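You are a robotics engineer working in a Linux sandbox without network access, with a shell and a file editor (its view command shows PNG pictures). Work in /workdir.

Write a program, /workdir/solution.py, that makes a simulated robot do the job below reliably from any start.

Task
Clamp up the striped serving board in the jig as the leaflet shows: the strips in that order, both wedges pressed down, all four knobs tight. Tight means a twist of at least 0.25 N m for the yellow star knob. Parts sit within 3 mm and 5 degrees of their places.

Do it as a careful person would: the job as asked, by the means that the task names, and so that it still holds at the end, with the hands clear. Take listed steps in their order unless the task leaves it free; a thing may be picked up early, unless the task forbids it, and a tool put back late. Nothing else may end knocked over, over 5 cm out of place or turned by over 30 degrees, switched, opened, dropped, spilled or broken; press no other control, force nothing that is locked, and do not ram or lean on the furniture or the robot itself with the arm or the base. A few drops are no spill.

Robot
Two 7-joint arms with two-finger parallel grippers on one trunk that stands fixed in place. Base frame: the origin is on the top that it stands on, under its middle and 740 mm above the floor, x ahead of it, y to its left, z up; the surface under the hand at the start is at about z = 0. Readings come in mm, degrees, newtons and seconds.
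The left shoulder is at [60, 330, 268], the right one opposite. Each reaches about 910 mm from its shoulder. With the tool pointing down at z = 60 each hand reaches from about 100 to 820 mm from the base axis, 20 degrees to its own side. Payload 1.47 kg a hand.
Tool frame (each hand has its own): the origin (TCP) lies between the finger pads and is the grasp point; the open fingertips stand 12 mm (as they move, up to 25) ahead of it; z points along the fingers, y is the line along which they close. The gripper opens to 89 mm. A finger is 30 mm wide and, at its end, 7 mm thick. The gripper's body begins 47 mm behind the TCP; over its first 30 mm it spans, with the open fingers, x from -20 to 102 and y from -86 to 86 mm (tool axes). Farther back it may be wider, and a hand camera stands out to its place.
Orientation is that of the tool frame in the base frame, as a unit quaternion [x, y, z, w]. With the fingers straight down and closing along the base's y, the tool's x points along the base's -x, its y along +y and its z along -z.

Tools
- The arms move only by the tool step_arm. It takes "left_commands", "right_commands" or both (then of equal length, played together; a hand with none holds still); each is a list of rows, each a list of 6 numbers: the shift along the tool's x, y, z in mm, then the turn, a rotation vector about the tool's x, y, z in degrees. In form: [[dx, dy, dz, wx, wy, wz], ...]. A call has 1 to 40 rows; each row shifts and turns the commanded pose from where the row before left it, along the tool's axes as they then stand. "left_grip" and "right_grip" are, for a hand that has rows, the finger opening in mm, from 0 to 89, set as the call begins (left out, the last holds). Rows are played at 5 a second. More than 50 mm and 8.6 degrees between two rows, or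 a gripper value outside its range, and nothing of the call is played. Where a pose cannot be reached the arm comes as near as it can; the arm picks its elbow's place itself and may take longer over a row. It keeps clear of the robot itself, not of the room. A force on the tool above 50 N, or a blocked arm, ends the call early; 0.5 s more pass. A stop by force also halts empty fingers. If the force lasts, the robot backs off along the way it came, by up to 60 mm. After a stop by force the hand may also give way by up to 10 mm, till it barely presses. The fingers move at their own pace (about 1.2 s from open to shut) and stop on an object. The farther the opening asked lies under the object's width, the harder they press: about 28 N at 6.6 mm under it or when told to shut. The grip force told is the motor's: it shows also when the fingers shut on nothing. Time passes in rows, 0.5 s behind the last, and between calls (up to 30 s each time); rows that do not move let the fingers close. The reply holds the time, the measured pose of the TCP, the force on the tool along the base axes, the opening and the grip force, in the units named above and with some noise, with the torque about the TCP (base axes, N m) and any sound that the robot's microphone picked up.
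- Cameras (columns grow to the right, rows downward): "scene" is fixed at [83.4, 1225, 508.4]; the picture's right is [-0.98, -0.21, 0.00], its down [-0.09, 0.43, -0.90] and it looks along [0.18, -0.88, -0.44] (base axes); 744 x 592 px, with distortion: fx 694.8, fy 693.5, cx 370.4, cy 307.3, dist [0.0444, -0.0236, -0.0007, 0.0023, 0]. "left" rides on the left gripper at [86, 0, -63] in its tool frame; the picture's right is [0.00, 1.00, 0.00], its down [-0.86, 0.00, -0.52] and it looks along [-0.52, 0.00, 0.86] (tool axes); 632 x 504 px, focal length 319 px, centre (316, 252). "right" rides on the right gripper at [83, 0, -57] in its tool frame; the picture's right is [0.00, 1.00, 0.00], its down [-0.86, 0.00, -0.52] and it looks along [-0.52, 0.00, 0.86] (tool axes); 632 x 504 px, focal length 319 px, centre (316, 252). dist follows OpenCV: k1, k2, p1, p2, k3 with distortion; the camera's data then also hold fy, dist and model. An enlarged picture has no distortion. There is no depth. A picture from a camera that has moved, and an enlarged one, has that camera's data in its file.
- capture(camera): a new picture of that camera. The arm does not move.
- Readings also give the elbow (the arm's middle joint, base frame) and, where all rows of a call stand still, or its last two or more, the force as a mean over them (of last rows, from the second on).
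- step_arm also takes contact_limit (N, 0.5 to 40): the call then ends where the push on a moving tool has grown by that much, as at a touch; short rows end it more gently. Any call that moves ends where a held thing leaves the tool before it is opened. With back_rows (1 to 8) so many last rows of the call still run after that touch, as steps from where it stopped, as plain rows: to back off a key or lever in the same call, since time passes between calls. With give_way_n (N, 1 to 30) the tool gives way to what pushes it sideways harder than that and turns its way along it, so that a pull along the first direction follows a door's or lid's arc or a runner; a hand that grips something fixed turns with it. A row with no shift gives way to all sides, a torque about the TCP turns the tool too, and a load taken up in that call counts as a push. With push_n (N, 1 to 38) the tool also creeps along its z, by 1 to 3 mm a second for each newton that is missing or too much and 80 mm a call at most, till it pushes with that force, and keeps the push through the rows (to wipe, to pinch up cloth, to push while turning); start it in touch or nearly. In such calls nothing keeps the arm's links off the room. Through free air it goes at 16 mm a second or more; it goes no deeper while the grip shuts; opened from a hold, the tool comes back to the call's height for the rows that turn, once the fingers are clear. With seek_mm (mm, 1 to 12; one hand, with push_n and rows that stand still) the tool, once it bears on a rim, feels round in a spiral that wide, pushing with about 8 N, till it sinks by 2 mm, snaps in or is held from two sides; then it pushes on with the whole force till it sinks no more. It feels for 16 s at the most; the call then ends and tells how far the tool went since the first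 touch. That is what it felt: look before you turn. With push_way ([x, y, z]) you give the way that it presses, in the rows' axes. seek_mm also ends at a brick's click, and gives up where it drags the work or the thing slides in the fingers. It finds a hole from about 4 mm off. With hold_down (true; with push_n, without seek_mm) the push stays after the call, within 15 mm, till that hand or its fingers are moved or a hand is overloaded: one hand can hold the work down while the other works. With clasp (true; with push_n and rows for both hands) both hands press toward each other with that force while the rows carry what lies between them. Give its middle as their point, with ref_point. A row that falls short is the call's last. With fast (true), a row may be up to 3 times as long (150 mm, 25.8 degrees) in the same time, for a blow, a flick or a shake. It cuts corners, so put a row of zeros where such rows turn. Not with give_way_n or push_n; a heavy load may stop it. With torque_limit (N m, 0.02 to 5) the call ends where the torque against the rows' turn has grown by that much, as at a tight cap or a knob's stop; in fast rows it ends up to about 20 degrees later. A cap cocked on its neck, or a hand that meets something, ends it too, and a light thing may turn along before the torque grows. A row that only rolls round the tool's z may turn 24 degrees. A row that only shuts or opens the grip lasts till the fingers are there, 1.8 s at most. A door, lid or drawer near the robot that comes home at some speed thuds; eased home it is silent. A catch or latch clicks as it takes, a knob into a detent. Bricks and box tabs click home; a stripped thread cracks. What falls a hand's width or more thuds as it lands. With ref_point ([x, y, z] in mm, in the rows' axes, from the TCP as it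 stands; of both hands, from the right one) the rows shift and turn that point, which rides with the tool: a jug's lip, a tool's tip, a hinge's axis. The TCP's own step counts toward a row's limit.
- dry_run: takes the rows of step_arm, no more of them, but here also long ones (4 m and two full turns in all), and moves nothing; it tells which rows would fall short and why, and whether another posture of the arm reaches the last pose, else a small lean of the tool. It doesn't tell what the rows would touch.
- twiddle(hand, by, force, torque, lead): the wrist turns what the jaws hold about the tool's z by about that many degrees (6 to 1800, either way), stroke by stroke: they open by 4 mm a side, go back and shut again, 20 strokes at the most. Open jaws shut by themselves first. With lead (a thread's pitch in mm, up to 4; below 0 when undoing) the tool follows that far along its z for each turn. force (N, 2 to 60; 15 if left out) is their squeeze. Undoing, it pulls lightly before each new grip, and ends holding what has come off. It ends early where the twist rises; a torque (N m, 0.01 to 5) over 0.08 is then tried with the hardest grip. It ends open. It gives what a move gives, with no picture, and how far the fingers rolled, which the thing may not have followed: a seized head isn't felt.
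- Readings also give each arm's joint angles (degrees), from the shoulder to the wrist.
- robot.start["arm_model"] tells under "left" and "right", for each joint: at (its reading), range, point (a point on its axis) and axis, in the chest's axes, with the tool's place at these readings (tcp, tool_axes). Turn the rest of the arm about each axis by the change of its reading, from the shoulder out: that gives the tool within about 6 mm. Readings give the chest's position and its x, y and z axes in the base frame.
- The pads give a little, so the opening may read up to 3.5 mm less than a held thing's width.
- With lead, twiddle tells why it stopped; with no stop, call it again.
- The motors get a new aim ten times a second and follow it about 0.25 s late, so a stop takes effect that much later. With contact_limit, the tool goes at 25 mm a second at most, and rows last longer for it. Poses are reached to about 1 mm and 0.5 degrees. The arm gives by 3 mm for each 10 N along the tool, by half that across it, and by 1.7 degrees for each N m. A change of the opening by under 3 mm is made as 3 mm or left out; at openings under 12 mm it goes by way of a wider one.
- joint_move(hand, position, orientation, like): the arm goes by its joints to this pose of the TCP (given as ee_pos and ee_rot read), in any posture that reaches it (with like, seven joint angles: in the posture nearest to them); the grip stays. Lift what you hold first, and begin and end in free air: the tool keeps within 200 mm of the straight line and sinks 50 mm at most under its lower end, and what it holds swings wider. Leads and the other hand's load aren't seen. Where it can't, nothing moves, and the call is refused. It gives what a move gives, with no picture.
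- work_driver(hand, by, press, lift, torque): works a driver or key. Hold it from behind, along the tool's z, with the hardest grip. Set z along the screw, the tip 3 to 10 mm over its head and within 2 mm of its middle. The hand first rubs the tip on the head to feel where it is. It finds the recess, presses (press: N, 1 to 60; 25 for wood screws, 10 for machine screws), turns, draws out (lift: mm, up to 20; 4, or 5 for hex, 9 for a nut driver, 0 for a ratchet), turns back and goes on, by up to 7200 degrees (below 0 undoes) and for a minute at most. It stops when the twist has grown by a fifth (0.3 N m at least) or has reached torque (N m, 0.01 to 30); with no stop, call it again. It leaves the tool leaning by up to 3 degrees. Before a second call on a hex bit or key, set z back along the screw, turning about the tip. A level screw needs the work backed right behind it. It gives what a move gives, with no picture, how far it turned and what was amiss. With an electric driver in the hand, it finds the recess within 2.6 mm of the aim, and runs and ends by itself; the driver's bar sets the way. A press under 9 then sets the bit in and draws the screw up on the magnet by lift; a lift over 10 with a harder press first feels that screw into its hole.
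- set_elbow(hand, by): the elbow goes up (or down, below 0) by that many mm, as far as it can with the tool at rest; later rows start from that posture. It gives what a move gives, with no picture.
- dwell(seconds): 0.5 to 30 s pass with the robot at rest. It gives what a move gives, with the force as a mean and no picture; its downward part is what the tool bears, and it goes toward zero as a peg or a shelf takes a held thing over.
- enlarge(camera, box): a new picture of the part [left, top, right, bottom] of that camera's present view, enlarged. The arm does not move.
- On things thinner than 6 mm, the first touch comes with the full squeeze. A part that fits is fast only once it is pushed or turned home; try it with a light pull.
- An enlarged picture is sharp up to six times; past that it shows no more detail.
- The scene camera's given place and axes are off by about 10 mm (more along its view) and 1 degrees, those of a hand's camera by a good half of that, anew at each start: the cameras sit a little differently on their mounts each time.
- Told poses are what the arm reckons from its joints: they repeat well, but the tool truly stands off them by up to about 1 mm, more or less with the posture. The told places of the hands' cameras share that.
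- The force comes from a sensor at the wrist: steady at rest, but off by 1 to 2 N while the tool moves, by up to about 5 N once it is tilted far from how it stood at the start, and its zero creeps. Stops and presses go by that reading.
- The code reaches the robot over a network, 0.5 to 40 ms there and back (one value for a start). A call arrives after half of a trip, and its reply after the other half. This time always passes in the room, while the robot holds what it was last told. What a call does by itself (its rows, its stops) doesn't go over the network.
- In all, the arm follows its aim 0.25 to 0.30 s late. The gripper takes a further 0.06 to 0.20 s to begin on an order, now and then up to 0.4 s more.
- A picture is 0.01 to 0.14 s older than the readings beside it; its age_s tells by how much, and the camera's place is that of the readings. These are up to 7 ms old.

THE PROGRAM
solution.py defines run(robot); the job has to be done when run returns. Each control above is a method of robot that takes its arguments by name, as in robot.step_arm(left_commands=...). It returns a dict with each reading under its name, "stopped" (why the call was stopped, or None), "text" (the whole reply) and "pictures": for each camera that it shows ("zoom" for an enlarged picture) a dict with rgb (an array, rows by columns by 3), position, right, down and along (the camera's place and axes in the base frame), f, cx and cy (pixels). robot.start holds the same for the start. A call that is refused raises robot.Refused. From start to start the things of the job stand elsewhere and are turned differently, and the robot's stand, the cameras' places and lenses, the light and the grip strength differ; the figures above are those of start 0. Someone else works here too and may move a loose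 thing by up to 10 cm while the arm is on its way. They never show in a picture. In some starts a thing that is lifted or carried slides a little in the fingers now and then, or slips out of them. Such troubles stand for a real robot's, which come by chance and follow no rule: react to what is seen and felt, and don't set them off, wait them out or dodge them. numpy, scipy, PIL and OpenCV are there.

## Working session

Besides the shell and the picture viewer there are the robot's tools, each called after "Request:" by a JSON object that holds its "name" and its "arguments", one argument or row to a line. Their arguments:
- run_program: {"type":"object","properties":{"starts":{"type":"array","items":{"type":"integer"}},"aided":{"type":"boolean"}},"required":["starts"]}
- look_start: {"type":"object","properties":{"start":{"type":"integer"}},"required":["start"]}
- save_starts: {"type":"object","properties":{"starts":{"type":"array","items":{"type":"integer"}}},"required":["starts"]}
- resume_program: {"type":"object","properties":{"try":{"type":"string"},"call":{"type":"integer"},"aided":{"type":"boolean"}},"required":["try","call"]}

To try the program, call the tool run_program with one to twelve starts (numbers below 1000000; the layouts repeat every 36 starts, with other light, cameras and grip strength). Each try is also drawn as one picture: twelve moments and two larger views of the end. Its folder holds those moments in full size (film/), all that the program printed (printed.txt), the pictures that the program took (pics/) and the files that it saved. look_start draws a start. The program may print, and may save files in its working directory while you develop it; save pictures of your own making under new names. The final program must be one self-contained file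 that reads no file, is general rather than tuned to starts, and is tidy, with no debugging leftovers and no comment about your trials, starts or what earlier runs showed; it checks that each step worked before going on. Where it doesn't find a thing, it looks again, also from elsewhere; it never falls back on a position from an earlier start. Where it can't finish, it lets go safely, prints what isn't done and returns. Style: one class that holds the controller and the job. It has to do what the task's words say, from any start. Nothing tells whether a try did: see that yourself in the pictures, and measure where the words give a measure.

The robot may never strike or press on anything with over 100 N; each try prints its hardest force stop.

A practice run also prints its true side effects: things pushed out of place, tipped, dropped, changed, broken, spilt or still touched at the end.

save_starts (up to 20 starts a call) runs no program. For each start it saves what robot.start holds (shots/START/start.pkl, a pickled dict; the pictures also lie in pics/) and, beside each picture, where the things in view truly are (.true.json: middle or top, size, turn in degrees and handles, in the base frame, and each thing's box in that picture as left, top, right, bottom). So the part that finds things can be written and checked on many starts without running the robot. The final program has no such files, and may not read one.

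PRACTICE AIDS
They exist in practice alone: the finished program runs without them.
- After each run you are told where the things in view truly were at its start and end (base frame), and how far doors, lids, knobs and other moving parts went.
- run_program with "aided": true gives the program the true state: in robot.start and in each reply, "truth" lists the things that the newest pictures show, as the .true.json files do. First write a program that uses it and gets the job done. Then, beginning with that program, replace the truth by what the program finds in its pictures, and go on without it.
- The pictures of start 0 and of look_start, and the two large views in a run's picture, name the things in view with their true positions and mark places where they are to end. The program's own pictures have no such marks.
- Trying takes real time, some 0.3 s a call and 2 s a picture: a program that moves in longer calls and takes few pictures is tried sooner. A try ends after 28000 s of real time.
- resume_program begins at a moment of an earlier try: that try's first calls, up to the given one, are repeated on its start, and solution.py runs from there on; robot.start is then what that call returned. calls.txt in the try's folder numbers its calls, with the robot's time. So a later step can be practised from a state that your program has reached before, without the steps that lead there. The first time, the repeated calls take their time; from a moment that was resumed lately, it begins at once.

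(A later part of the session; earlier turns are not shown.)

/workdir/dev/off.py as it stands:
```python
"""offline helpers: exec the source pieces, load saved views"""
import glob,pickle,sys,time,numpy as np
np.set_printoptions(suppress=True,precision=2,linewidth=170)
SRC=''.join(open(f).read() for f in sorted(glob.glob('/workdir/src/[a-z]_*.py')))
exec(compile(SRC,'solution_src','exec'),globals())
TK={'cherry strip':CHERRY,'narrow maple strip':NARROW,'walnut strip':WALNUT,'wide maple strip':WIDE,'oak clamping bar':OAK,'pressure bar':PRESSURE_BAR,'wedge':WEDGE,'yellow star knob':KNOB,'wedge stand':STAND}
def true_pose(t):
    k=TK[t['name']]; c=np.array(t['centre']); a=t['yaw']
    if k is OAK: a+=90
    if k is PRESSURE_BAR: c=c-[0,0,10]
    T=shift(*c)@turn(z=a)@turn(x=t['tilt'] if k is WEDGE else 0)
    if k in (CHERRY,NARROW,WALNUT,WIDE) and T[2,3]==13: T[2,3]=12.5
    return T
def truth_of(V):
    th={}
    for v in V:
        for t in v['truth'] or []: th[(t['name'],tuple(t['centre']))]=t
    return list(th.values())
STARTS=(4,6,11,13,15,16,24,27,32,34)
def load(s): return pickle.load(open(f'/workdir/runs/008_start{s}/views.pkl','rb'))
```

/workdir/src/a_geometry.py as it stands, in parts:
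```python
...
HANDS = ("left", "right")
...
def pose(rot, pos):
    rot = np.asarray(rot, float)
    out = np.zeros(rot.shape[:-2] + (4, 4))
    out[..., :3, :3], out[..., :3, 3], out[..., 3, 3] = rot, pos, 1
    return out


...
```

```bash
cd /workdir; cat > /tmp/a.py <<'EOF'
exec(open('/workdir/dev/off.py').read())
M=pose(np.array([[0,1,0],[-.856,0,-.517],[-.517,0,.856]]).T,(86,0,-63))
for s in STARTS:
    V=load(s); print(s)
    for h in HANDS:
        out=[]
        for v in V:
            if v['hand']!=h: continue
            im=v['pic']['rgb'][:300].reshape(-1,3).astype(float)
            g=im.sum(1)/3; ch=np.ptp(im,axis=1)/(g+10)
            m=(g>30)&(g<130)&(ch<.3)
            c=np.median(im[m],0); out.append('%3d %5.2f %5.2f'%(c[1],*np.log(im[m].mean(0)/im[m].mean(0)[1])[[0,2]]))
        print('  ',h[0],' | '.join(out), v['pic']['f'],v['pic']['cx'],v['pic']['cy'])
print({k:v for k,v in v['pic'].items() if k!='rgb'})
EOF
python /tmp/a.py
```

```text
4
   l  73  0.08 -0.07 |  78  0.07 -0.06 |  65  0.06 -0.06 |  62  0.05 -0.05 |  64  0.06 -0.06 |  60  0.06 -0.06 |  88  0.06 -0.05 319.2 316.0 252.0
   r  72  0.07 -0.06 |  66  0.07 -0.06 |  64  0.06 -0.06 |  58  0.07 -0.07 |  59  0.04 -0.07 |  64  0.07 -0.07 |  63  0.07 -0.06 319.2 316.0 252.0
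6
   l  61  0.15 -0.18 |  97  0.01 -0.04 |  87  0.03 -0.05 |  91  0.02 -0.05 |  80  0.06 -0.08 | 107 -0.03  0.01 |  67  0.13 -0.15 319.2 316.0 252.0
   r  78  0.08 -0.13 |  87  0.06 -0.11 |  86  0.02 -0.07 | 103  0.06 -0.11 |  95  0.03 -0.06 |  84  0.05 -0.10 |  87  0.04 -0.09 319.2 316.0 252.0
11
   l  51  0.11 -0.13 |  62  0.08 -0.09 |  65  0.04 -0.08 |  68  0.05 -0.07 |  75  0.07 -0.09 |  72  0.08 -0.09 |  69  0.11 -0.11 319.2 316.0 252.0
   r  74  0.09 -0.11 |  80  0.07 -0.09 |  71  0.04 -0.07 |  76  0.06 -0.09 |  69  0.04 -0.08 |  76  0.06 -0.09 |  80  0.09 -0.12 319.2 316.0 252.0
13
   l  58  0.09 -0.12 |  68  0.06 -0.08 |  68  0.02 -0.05 |  59  0.04 -0.06 |  69  0.04 -0.05 |  66  0.05 -0.06 |  71  0.07 -0.07 319.2 316.0 252.0
   r  74  0.09 -0.06 |  66  0.09 -0.06 |  61  0.07 -0.06 |  71  0.09 -0.06 |  68  0.07 -0.04 |  75  0.08 -0.06 |  72  0.09 -0.06 319.2 316.0 252.0
15
   l  65  0.14 -0.13 |  65  0.11 -0.09 |  83  0.07 -0.04 |  88  0.08 -0.04 |  80  0.13 -0.09 319.2 316.0 252.0
   r  72  0.07 -0.08 |  71  0.08 -0.11 |  77  0.07 -0.10 |  85  0.06 -0.07 |  85  0.08 -0.10 |  78  0.06 -0.07 |  82  0.07 -0.08 319.2 316.0 252.0
16
   l  51  0.10 -0.12 |  55  0.05 -0.08 |  65  0.03 -0.07 |  56  0.05 -0.06 |  57  0.06 -0.09 |  60  0.05 -0.06 |  68  0.07 -0.07 319.2 316.0 252.0
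   r  86  0.11 -0.14 |  95  0.08 -0.11 |  72  0.05 -0.08 |  84  0.07 -0.10 |  78  0.04 -0.07 |  73  0.06 -0.09 |  74  0.10 -0.12 319.2 316.0 252.0
24
   l  51  0.10 -0.18 |  64  0.08 -0.15 |  81  0.00 -0.07 |  71  0.00 -0.08 |  75  0.03 -0.10 |  68  0.03 -0.10 |  74  0.08 -0.15 319.2 316.0 252.0
   r  65  0.09 -0.14 |  70  0.06 -0.10 |  73  0.04 -0.11 |  52  0.05 -0.11 |  76  0.04 -0.11 |  59  0.03 -0.08 |  59  0.05 -0.10 319.2 316.0 252.0
27
   l  67  0.03 -0.08 |  84  0.01 -0.06 |  87  0.01 -0.06 |  81  0.01 -0.05 |  79  0.02 -0.06 |  76  0.03 -0.07 |  83  0.03 -0.06 319.2 316.0 252.0
   r  70  0.08 -0.10 |  76  0.07 -0.08 |  66  0.04 -0.05 |  76  0.06 -0.06 |  66  0.09 -0.09 319.2 316.0 252.0
32
   l  64  0.12 -0.16 |  68  0.09 -0.13 |  85  0.06 -0.09 |  76  0.05 -0.08 |  86  0.07 -0.10 |  87  0.07 -0.10 |  88  0.10 -0.12 319.2 316.0 252.0
   r  81  0.07 -0.13 |  72  0.06 -0.11 |  70  0.04 -0.09 |  90  0.07 -0.13 |  78  0.04 -0.09 |  80  0.05 -0.10 |  88  0.05 -0.10 319.2 316.0 252.0
34
   l  63  0.08 -0.09 |  77  0.07 -0.08 |  61  0.06 -0.08 |  72  0.06 -0.06 |  66  0.07 -0.08 |  62  0.07 -0.08 |  77  0.09 -0.10 319.2 316.0 252.0
   r  65  0.07 -0.09 |  66  0.06 -0.08 |  73  0.03 -0.06 |  62  0.04 -0.07 |  70  0.07 -0.09 319.2 316.0 252.0
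{'position': array([173.8, -83.4, 294. ]), 'right': array([ 0.64, -0.77, -0.  ]), 'down': array([-0.75, -0.63,  0.19]), 'along': array([-0.15, -0.12, -0.98]), 'f': 319.2, 'cx': 316.0, 'cy': 252.0, 'age_s': 0.034}
```

```bash
cd /workdir; ls; ls dev src runs
```

```text
dev
pics
runs
shots
solution.py
src
start0
dev:
cal0.py
kin.py
meas.py
meas2.py
mont.py
mv.py
off.py
tab.py
xlib.py
ylib.py

runs:
002_start1
004_start0
005_start0
006_start0
007_start0
008_start11
008_start13
008_start15
008_start16
008_start24
008_start27
008_start32
008_start34
008_start4
008_start6
009_start0
010_start0
011_start0
012_start0
013_start0
014_start1
014_start2
014_start3
014_start5
014_start7
014_start8

src:
a_geometry.py
b_robot.py
c_things.py
```

```bash
cd /workdir; cat src/a_geometry.py src/b_robot.py src/c_things.py; cat dev/off.py dev/ylib.py dev/mv.py
```

```text
"""Clamp up a striped serving board in its jig with two arms and their hand cameras.

Lengths are in mm, angles in degrees; a pose is a 4 x 4 matrix.
"""
from itertools import product
from types import SimpleNamespace as Record

import cv2
import numpy as np
from scipy.optimize import least_squares
from scipy.spatial import ConvexHull
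from scipy.spatial.transform import Rotation

HANDS = ("left", "right")
inv = np.linalg.inv
norm = np.linalg.norm


# ---------------------------------------------------------------- poses and boxes

def pose(rot, pos):
    rot = np.asarray(rot, float)
    out = np.zeros(rot.shape[:-2] + (4, 4))
    out[..., :3, :3], out[..., :3, 3], out[..., 3, 3] = rot, pos, 1
    return out


def shift(x=0.0, y=0.0, z=0.0):
    return pose(np.eye(3), (x, y, z))


def turn(x=0.0, y=0.0, z=0.0):
    return pose(Rotation.from_rotvec((x, y, z), degrees=True).as_matrix(), 0)


def twist(six):
    """The pose for a shift and a rotation vector."""
    return shift(*six[:3]) @ turn(*six[3:])


def untwist(frame):
    return np.r_[frame[:3, 3], Rotation.from_matrix(frame[:3, :3]).as_rotvec(degrees=True)]


def moved(frame, points):
    return np.asarray(points, float) @ frame[:3, :3].T + frame[:3, 3]


def heading(frame):
    return np.degrees(np.arctan2(frame[1, 0], frame[0, 0]))


def downward(yaw=0.0, tilt=0.0):
    """Fingers down, the camera's side toward yaw; a tilt swings the fingers to that side."""
    return turn(z=yaw) @ turn(x=180) @ turn(y=tilt)


def block(x, y, z):
    """A box from its three ranges: the pose of its middle and its half sizes."""
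    ranges = np.array([x, y, z], float)
    return shift(*ranges.mean(1)), np.ptp(ranges, axis=1) / 2


def post(x, y, radius, z):
    """An upright cylinder as four boxes that make an octagon."""
    middle, half = block((-radius, radius), (-0.42 * radius, 0.42 * radius), z)
    return [(shift(x, y) @ turn(z=a) @ middle, half) for a in (0, 45, 90, 135)]


def carried(frame, boxes):
    return [(frame @ middle, half) for middle, half in boxes]


def corners(box):
    return moved(box[0], np.array(list(product((-1, 1), repeat=3))) * box[1])


def clearance(frames, body, obstacles):
    """For each frame, how far the body's boxes stay from the obstacles (separating axes)."""
    frames = np.reshape(frames, (-1, 4, 4))
    least = np.full(len(frames), 60.0)
    if not (body and obstacles):
        return least
    here, a = frames[:, None] @ np.array([b[0] for b in body]), np.array([b[1] for b in body])
    there, b = inv(np.array([o[0] for o in obstacles])), np.array([o[1] for o in obstacles])
    offset = np.einsum("oij,nbj->nboi", there[:, :3], here[..., 3])
    near = norm(np.maximum(abs(offset) - b, 0), axis=-1) - norm(a, axis=1)[:, None] < 60
    n, i, k = np.nonzero(near)
    rot, offset = there[k, :3, :3] @ here[n, i, :3, :3], offset[n, i, k]
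    own, other = rot.transpose(0, 2, 1), np.broadcast_to(np.eye(3), rot.shape)
    crossed = np.cross(own[:, :, None], other[:, None]).reshape(-1, 9, 3)
    axes = np.concatenate([own, other, crossed], 1)
    gap = (abs(axes @ offset[..., None]) - abs(axes @ rot) @ a[i, :, None]
           - abs(axes) @ b[k, :, None])[..., 0]
    length = norm(axes, axis=2)
    gap = np.where(length > 0.05, gap / np.maximum(length, 0.05), -np.inf)
    np.minimum.at(least, n, gap.max(1, initial=-np.inf))
    return least


# ---------------------------------------------------------------- the robot

def fingertip(opening):
    """How far the fingertips stand ahead of the TCP; the fingers swing on 55 mm links."""
    return np.sqrt(55 ** 2 - (opening / 2 - 9) ** 2) - 30


def hand_boxes(opening):
    """Finger plates, their ribs and hinges, then knuckles, body, camera and wrist."""
    tip, pad, knuckle = fingertip(opening), opening / 2, 54 + 0.36 * opening
    fingers = [block((-wide, wide), (side * pad, side * (pad + thick)), (tip - far, tip - near))
               for wide, thick, near, far in ((15, 7.2, 0, 40), (10, 13.3, 8, 40), (15, 22, 40, 60))
               for side in (-1, 1)]
    return fingers + [block((-15, 15), (-knuckle, knuckle), (-72, -35)),
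                      block((-35, 35), (-53, 53), (-150, -47)),
                      block((-60, 75), (-20, 20), (-135, -80)),
                      block((66, 108), (-20, 20), (-95, -50)),
                      block((-42, 42), (-42, 42), (-290, -150))]


def stand_boxes(shoulders):
    """The two arms' columns and the mast between them."""
    boxes = post(0, 0, 47, (0, 50)) + [block((-120, 50), (-26, 26), (50, 118))]
    boxes += carried(shift(z=100) @ turn(y=-18), [block((-22, 22), (-22, 22), (0, 900))])
    for x, y, z in shoulders:
        boxes += post(x, y, 64, (0, 12)) + post(x, y, 48, (12, z + 50))
    return boxes


def forward(arm, joints):
    """Tool poses, joint points and joint axes for many postures."""
    angles = np.radians(np.atleast_2d(joints) - arm.at)
    rot, pos = np.tile(np.eye(3), (len(angles), 1, 1)), np.zeros((len(angles), 3))
    points, axes = [], []
    for point, axis, angle in zip(arm.point, arm.axis, angles.T[:, :, None, None]):
        points.append(rot @ point + pos)
        axes.append(rot @ axis)
        skew = np.cross(np.eye(3), axis)
        rot = rot @ (np.eye(3) + np.sin(angle) * skew + (1 - np.cos(angle)) * skew @ skew)
        pos = points[-1] - rot @ point
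    return pose(rot, pos) @ arm.tool, np.stack(points, 1), np.stack(axes, 1)


def natural_posture(arm, goals):
    """A first guess with the elbow up, the arm facing the wrist and the hand turned as asked."""
    wrist = goals[:, :3, 3] - 247 * goals[:, :3, 2] - arm.point[0]
    joints = np.tile([0.0, -10, 0, 120, 0, 60, 0], (len(goals), 1))
    joints[:, 0] = np.degrees(np.arctan2(wrist[:, 1], wrist[:, 0])) * arm.axis[0, 2]
    tool, _, axes = forward(arm, joints)
    rest = tool[:, :3, :3].transpose(0, 2, 1) @ goals[:, :3, :3]
    roll = np.arctan2(rest[:, 1, 0] - rest[:, 0, 1], rest[:, 0, 0] + rest[:, 1, 1])
    joints[:, 6] = np.degrees(roll) * np.sign((axes[:, 6] * tool[:, :3, 2]).sum(1))
    return joints


def inverse(arm, goals, seeds=None):
    """Postures for many tool poses, and what each costs (infinite if out of reach)."""
    goals = np.reshape(goals, (-1, 4, 4))
    joints = natural_posture(arm, goals) if seeds is None else np.zeros((len(goals), 7)) + seeds
    low, high = arm.range[:, 0] + 4, arm.range[:, 1] - 4
    for step in range(45):
        joints = np.clip(joints, low, high)
        tool, points, axes = forward(arm, joints)
        swing = Rotation.from_matrix(goals[:, :3, :3] @ tool[:, :3, :3].transpose(0, 2, 1))
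        miss = np.c_[goals[:, :3, 3] - tool[:, :3, 3], 200 * swing.as_rotvec()]
        jac = np.concatenate([np.cross(axes, tool[:, None, :3, 3] - points), 200 * axes], 2)
        cramped = np.maximum(joints - high + 25, 0) + np.minimum(joints - low - 25, 0)
        wish = -np.radians(0.4 * cramped + joints * [0, 0, 0.25, 0, 0.05, 0, 0]) * (step < 36)
        rest = miss - np.einsum("njk,nj->nk", jac, wish)
        pull = np.linalg.solve(jac.transpose(0, 2, 1) @ jac + 40 * np.eye(6), rest[..., None])
        change = np.degrees(wish + (jac @ pull)[..., 0])
        joints = joints + change / np.maximum(abs(change).max(1, keepdims=True) / 20, 1)
    stretch = norm(points[:, 4] - points[:, 0], axis=1)
    cost = (((cramped / 25) ** 2).sum(1) + (joints[:, 2] / 90) ** 2 + (joints[:, 4] / 150) ** 2
            + np.maximum(1 - abs(joints[:, 5]) / 20, 0) + np.maximum(stretch - 600, 0) / 30)
    good = (norm(miss, axis=1) < 1) & (stretch < 642) & (points[:, 3, 2] > 200)
    return np.clip(joints, low, high), np.where(good, cost, np.inf)




# ---------------------------------------------------------------- the jig and the parts

# The jig's frame lies on the table under its middle, with y toward the fixed fence.
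FLOOR, FENCE, BOARD, STUD_TOP = 28.0, 93.0, 53.0, 79.0
SCREWS = np.array([(x, y, 50.5) for x in (-135, 0, 135) for y in (-108, 108)])
STUDS = [(x, y) for x in (-96, 96) for y in (-108, 108)]
GUIDES = (-50, 50)
JIG = ([block((-150, 150), (-123, 123), (0, FLOOR))]
       + [block((-150, 150), (s * FENCE, s * 123), (FLOOR, 50.5)) for s in (-1, 1)]
       + [block((s * 128, s * 140), (-FENCE, FENCE), (FLOOR, 38)) for s in (-1, 1)]
       + [block((x - 18, x + 18), (-FENCE, -79), (FLOOR, 58)) for x in GUIDES]
       + [block((x - 4, x + 4), (y - 4, y + 4), (50, STUD_TOP)) for x, y in STUDS])


def ring(radii, angles, z):
    angles = np.radians(angles)
    return np.c_[radii * np.cos(angles), radii * np.sin(angles), np.full(len(angles), z)]


def knob_solids():
    """The hub and five lobes, one of them along y."""
    spread = np.arange(-36, 37, 12)
    radii = 17.0 + 1.6 * np.cos(np.radians(5 * spread))
    solids = [np.vstack([ring(10.5, np.arange(0, 360, 30), z) for z in (-11, -3)])]
    for lobe in range(90, 450, 72):
        levels = [ring(radii * share, lobe + spread, z)
                  for share, z in ((1, -3), (1, 9), (0.9, 11))]
        solids.append(np.vstack(levels + [(0, 0, -3), (0, 0, 11)]))
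    return solids


def stack_planes(solids):
    """The planes of several convex solids, repeated to one length."""
    longest = max(map(len, solids))
    return np.array([np.resize(planes, (longest, 4)) for planes in solids])


def edge_samples(solids):
    """Points along the solids' edges with the edge's way and the normals of its two faces."""
    hulls, rows = [ConvexHull(solid) for solid in solids], []
    for hull in hulls:
        for face, (corner, neighbours) in enumerate(zip(hull.simplices, hull.neighbors)):
            for k, other in enumerate(neighbours):
                first, second = hull.equations[[face, other], :3]
                if other < face or first @ second > 0.999:
                    continue
                start, end = hull.points[np.delete(corner, k)]
                length = norm(end - start)
                count = max(1, round(length / (6 if length > 100 else 3)))
                rows += [(start + (end - start) * (i + 0.5) / count, (end - start) / length,
                          first, second) for i in range(count)]
    planes = stack_planes([np.unique(hull.equations.round(4), axis=0) for hull in hulls])
    rows = np.array(rows)
    outside = rows[:, 0] + 0.3 * (rows[:, 2] + rows[:, 3])
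    buried = (np.einsum("skj,nj->nsk", planes[..., :3], outside) + planes[..., 3] < 0).all(2).any(1)
    return rows[~buried], planes


def grasps(sections):
    """Tool poses round each section (its frame closes along y), with widths and costs."""
    frames, widths, costs = [], [], []
    for section, width, cost in sections:
        for angle, depth, camera in product(range(0, 360, 15), (6, 2, -2, -6), (0, 180)):
            frames.append(section @ turn(y=angle) @ downward(camera)
                          @ shift(z=depth - fingertip(width)))
            widths.append(width)
            costs.append(cost + (6 - depth) / 8)
    return Record(frame=np.array(frames), width=np.array(widths, float), cost=np.array(costs))


def part_kind(name, colour, count, boxes, rests, twins, sections, solids=None):
    """Rests are the ways it can lie on the table, twins the turns that leave it the same."""
    solids = solids or [corners(box) for box in boxes]
    points = np.vstack(solids)
    edges, planes = edge_samples(solids)
    return Record(name=name, colour=colour, count=count, boxes=boxes, points=points, edges=edges,
                  planes=planes, twins=twins, grasps=grasps(sections), size=np.ptp(points, axis=0),
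                  rests=[shift(z=-moved(rest, points)[:, 2].min()) @ rest for rest in rests])


def bar_kind(name, colour, count, length, width, height):
    box = shift(), np.array([length, width, height]) / 2
    sections = [(shift(x) @ turn(x=roll), across, abs(x) / 90)
                for x in (0, -45, 45, -80, 80) for roll, across in ((0, width), (90, height))]
    return part_kind(name, colour, count, [box], [shift(), turn(x=90)],
                     [shift(), turn(z=180), turn(x=180), turn(y=180)], sections)


CHERRY = bar_kind("cherry strip", "cherry", 2, 250, 24, 25)
NARROW = bar_kind("narrow maple strip", "maple", 2, 250, 14, 25)
WALNUT = bar_kind("walnut strip", "walnut", 2, 250, 18, 25)
WIDE = bar_kind("wide maple strip", "maple", 1, 250, 28, 25)
OAK = bar_kind("oak bar", "oak", 2, 248, 28, 18)
PRESSURE_BAR = part_kind(
    "pressure bar", "green", 1,
    [block((-125, 125), (-10, 10), (-12, 12)), block((-25, 25), (-7, 7), (12, 32))],
    [shift(), turn(x=90)], [shift(), turn(z=180)],
    [(shift(z=21), 14, 0)] + [(shift(x) @ turn(x=roll), across, 1) for x in (-60, 60)
                              for roll, across in ((0, 20), (90, 24))])
WEDGE = part_kind(
    "wedge", "red", 2,
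    [block((-12, 12), (-11.5, 11.5), (0, 30)), block((-12, 12), (-7.3, 11.5), (-30, 0))],
    [turn(x=82), turn(x=-90), shift(), turn(x=180), turn(y=90), turn(y=-90)], [shift()],
    [(shift(0, 3, z) @ turn(z=90), 24, cost) for z, cost in ((14, 0), (20, 0.3), (0, 0.3))]
    + [(shift(0, 3, 0) @ turn(x=90), 60, 1)],
    [np.array([(x, y, z) for x in (-12, 12)
               for y, z in ((11.5, 30), (11.5, -30), (-3.1, -30), (-11.5, 30))])])
KNOB = part_kind(
    "knob", "yellow", 4, post(0, 0, 18, (-3, 11)) + post(0, 0, 10.5, (-11, -3)),
    [shift(), turn(x=180), turn(x=90)], [turn(z=a) for a in range(0, 360, 72)],
    [(shift(z=4) @ turn(z=a), 35.5, 0) for a in range(0, 360, 72)], knob_solids())
STAND = part_kind("wedge stand", "oak", 1, [block((-50, 50), (-22, 22), (-15, 15))],
                  [shift()], [shift(), turn(z=180)], [])
KINDS = (CHERRY, NARROW, WALNUT, WIDE, OAK, PRESSURE_BAR, WEDGE, KNOB, STAND)
STRIPS = (CHERRY, NARROW, WALNUT, WIDE, WALNUT, NARROW, CHERRY)
"""offline helpers: exec the source pieces, load saved views"""
import glob,pickle,sys,time,numpy as np
np.set_printoptions(suppress=True,precision=2,linewidth=170)
SRC=''.join(open(f).read() for f in sorted(glob.glob('/workdir/src/[a-z]_*.py')))
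exec(compile(SRC,'solution_src','exec'),globals())
TK={'cherry strip':CHERRY,'narrow maple strip':NARROW,'walnut strip':WALNUT,'wide maple strip':WIDE,'oak clamping bar':OAK,'pressure bar':PRESSURE_BAR,'wedge':WEDGE,'yellow star knob':KNOB,'wedge stand':STAND}
def true_pose(t):
    k=TK[t['name']]; c=np.array(t['centre']); a=t['yaw']
    if k is OAK: a+=90
    if k is PRESSURE_BAR: c=c-[0,0,10]
    T=shift(*c)@turn(z=a)@turn(x=t['tilt'] if k is WEDGE else 0)
    if k in (CHERRY,NARROW,WALNUT,WIDE) and T[2,3]==13: T[2,3]=12.5
    return T
def truth_of(V):
    th={}
    for v in V:
        for t in v['truth'] or []: th[(t['name'],tuple(t['centre']))]=t
    return list(th.values())
STARTS=(4,6,11,13,15,16,24,27,32,34)
def load(s): return pickle.load(open(f'/workdir/runs/008_start{s}/views.pkl','rb'))

import pickle
class Y:
    def __init__(s,robot):
        s.r=robot; s.last=robot.start; S=robot.start; s.arms={}; s.log=open('log.txt','w'); s.views=[]
        for h in HANDS:
            if 'arm_model' in S:
                m=S['arm_model'][h];c=pose(np.array(S['chest axes']).T,S['chest position'])
                s.arms[h]=Record(at=np.array(m['at']),range=np.array(m['range']),point=moved(c,m['point']),axis=np.array(m['axis'])@c[:3,:3].T,tool=c@pose(np.array(m['tool_axes']).T,m['tcp']))
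        if not s.arms:
            S=pickle.load(open('/workdir/shots/0/start.pkl','rb'))
            for h in HANDS:
                m=S['arm_model'][h];c=pose(np.array(S['chest axes']).T,S['chest position'])
                s.arms[h]=Record(at=np.array(m['at']),range=np.array(m['range']),point=moved(c,m['point']),axis=np.array(m['axis'])@c[:3,:3].T,tool=c@pose(np.array(m['tool_axes']).T,m['tcp']))
    def p(s,*a): print(*a,file=s.log,flush=True)
    def tool(s,h): return pose(Rotation.from_quat(s.last[h+'_ee_rot']).as_matrix(),s.last[h+'_ee_pos'])
    def call(s,name,h,tag='',**k):
        r=getattr(s.r,name)(**k); s.last=r
        t=r['text']; 
        extra=' | '.join(l for l in t.split('\n') if not l.startswith(('left_','right_','chest','time_s','left joints','right joints','stopped','stops so')))
        s.p(tag,name,'t',r['time_s'],'p',r[h+'_ee_pos'],'F',r[h+'_contact_force'],'T',r[h+'_torque'],'o',r[h+'_opening'],r[h+'_grasp_force'],'j7',r[h+'_joint angles'][6],'stop',(r['stopped'] or '')[:90],extra[:400])
        return r
    def go(s,h,*Ts,step=45,ang=8,grip=None,tag='',hold=0,**k):
        T0=s.tool(h); rows=[]
        for T in Ts:
            rv=untwist(inv(T0)@T)[3:]; d=T[:3,3]-T0[:3,3]
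            n=max(1,int(np.ceil(max(norm(d)/step,norm(rv)/ang))))
            R=T0[:3,:3]
            for i in range(n):
                rows.append([*map(float,R.T@d/n),*map(float,rv/n)]); R=R@turn(*rv/n)[:3,:3]
            T0=T
        rows+=[[0]*6]*hold
        if grip is not None:k[h+'_grip']=grip
        while rows:
            r=s.call('step_arm',h,tag,**{h+'_commands':rows[:40]},**k); rows=rows[40:]
            if r['stopped']:break
        s.p('    err',np.round(s.tool(h)[:3,3]-T[:3,3],1),np.round(untwist(inv(T)@s.tool(h))[3:],1))
        return r
    def still(s,h,n=1,grip=None,tag='',**k):
        if grip is not None:k[h+'_grip']=grip
        return s.call('step_arm',h,tag,**{h+'_commands':[[0]*6]*n},**k)
    def jm(s,h,T):
        q,c=inverse(s.arms[h],T)
        s.call('joint_move',h,hand=h,position=T[:3,3].tolist(),orientation=Rotation.from_matrix(T[:3,:3]).as_quat().tolist(),like=q[0].tolist())
    def shot(s,h,tag):
        r=s.r.capture(camera=h); s.views.append(dict(tag=tag,hand=h,tool=s.tool(h),pic=r['pictures'][h],opening=s.last[h+'_opening'],truth=r.get('truth')))
        pickle.dump(s.views,open('views.pkl','wb'))
        return r.get('truth')
def up(T,z): return shift(z=z)@T
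import sys,pickle
from PIL import Image, ImageDraw
def mv(f,out,cols=3,scale=1.0,idx=None):
    V=pickle.load(open(f,'rb'))
    idx=idx or range(len(V))
    ims=[]
    for i in idx:
        v=V[i]
        im=Image.fromarray(v['pic']['rgb']).resize((int(632*scale),int(504*scale)),Image.LANCZOS)
        ImageDraw.Draw(im).text((4,4),f"{i} {v['tag']} {v['hand']}",fill=(255,0,255)); ims.append(im)
    w,h=ims[0].size
    W=Image.new('RGB',(w*min(cols,len(ims)),h*((len(ims)+cols-1)//cols)))
    for i,im in enumerate(ims): W.paste(im,((i%cols)*w,(i//cols)*h))
    W.save(out,quality=92)
if __name__=='__main__': mv(sys.argv[1],sys.argv[2],int(sys.argv[3]),float(sys.argv[4]),[int(a) for a in sys.argv[5:]])
```

View /workdir/start0/pics/000_scene.png

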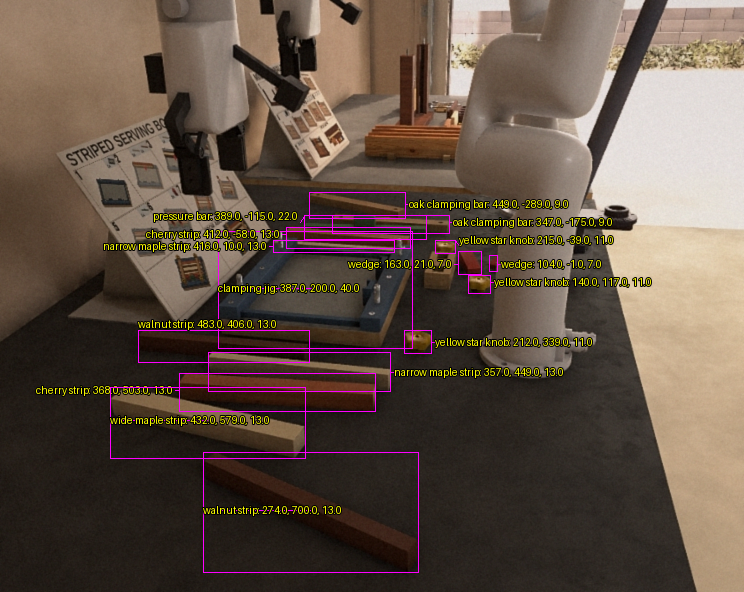

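```bash
cd /workdir; python3 dev/mv.py runs/008_start4/views.pkl /tmp/a.jpg 3 0.8; python3 -c "
import pickle
V=pickle.load(open('runs/008_start4/views.pkl','rb'))
for v in V: print(v['tag'],v['hand'],v['tool'][:3,3].round(),v['opening'],len(v['truth']))
print(V[0]['truth'][:3]); print(V[0]['pic'].keys())
"; cat dev/cal0.py
```

```text
s left [330. 500. 384.] 88.8 16
s left [330. 150. 383.] 88.8 16
j left [387. 229. 271.] 88.8 16
j left [422. 202. 275.] 88.8 16
j left [431. 232. 274.] 88.8 16
j left [380. 288. 259.] 88.8 16
n left [129. 121. 205.] 88.8 16
s right [ 330. -500.  384.] 88.8 16
s right [ 330. -150.  385.] 88.8 16
j right [404. 184. 272.] 88.8 16
j right [439. 208. 275.] 88.8 16
j right [413. 226. 275.] 88.8 16
j right [435. 132. 260.] 88.8 16
n right [ 129. -121.  206.] 88.8 16
[{'name': 'clamping jig', 'centre': [426.0, 217.0, 40.0], 'size': [300.0, 246.0, 79.0], 'yaw': -9.0, 'tilt': 0, 'foot_top_z': [0.0, 79.0]}, {'name': 'cherry strip', 'centre': [215.0, 582.0, 13.0], 'size': [250.0, 24.0, 25.0], 'yaw': 175.0, 'tilt': 0, 'foot_top_z': [0.0, 25.0]}, {'name': 'narrow maple strip', 'centre': [370.0, 40.0, 13.0], 'size': [250.0, 14.0, 25.0], 'yaw': 0.0, 'tilt': 0, 'foot_top_z': [0.0, 25.0]}]
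dict_keys(['position', 'right', 'down', 'along', 'f', 'cx', 'cy', 'age_s', 'rgb'])
import pickle,numpy as np,cv2,glob,sys
from scipy.optimize import least_squares
from scipy.spatial.transform import Rotation as Rot
np.set_printoptions(suppress=True,precision=2,linewidth=150)
V=[pickle.load(open(f,'rb')) for f in sorted(glob.glob('runs/005_start0/v_*.pkl'))]
def axes(v): return np.array([v['right'],v['down'],v['along']]).T
M0=np.array([[0,1,0],[-.856,0,-.517],[-.517,0,.856]]).T
def cam(v,m,mode):
    A=axes(v); Rt=A@M0.T
    p=(v['tcp']+Rt@np.array([86,0,-63.]) if mode==0 else v['position'])+Rt@m[:3]
    return p,A@Rot.from_rotvec(m[3:6],degrees=True).as_matrix()
def proj(v,m,mode,P):
    p,A=cam(v,m,mode);c=(P-p)@A
    return c[...,:2]/c[...,2:]*v['f']+[v['cx'],v['cy']],c[...,2]
S=np.array([[387+y,200-x,45.] for x in(-135,0,135) for y in(-108,108)])
obs=[]
for i,v in enumerate(V):
    uv,z=proj(v,np.zeros(6),1,S)
    im=v['rgb'].astype(float)
    for j in range(6):
        u=uv[j]; r=int(16*319/z[j])+2
        if z[j]<50 or not(r<u[0]<632-r and r<u[1]<504-r):continue
        x0,y0=int(u[0])-r,int(u[1])-r
        w=im[y0:y0+2*r,x0:x0+2*r]
        b=(w[...,2]-w[...,0])/(w.sum(2)+30)
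        if np.median(b)<.04: continue
        m=(b<np.percentile(b,70)*.5).astype(np.uint8)
        print(i,j,np.round(u),np.median(b).round(2),m.sum(),int(np.pi*(4*319/z[j])**2))
        n,l,st,ce=cv2.connectedComponentsWithStats(m)
        ex=np.pi*(4*319/z[j])**2
        for k in range(1,n):
            if .4*ex<st[k,4]<1.6*ex and st[k,0]>0 and st[k,1]>0 and st[k,0]+st[k,2]<2*r and st[k,1]+st[k,3]<2*r:
                obs.append((i,j,ce[k]+[x0,y0]));break
print(len(obs))
for mode in(0,1):
  for off in (0,.5):
    def res(x): return np.concatenate([proj(V[i],x[:6],mode,x[6:].reshape(6,3)[j])[0]-u-off for i,j,u in obs])
    r=least_squares(res,np.r_[np.zeros(6),S.ravel()],loss='soft_l1',f_scale=.5)
    print(mode,off,r.x[:6],np.sqrt(np.mean(r.fun**2)),np.median(abs(r.fun)));print(r.x[6:].reshape(6,3)-[387,200,0])
    if off==.5: print([(i,j,tuple(np.round(e,1).tolist())) for (i,j,u),e in zip(obs,r.fun.reshape(-1,2))])
```

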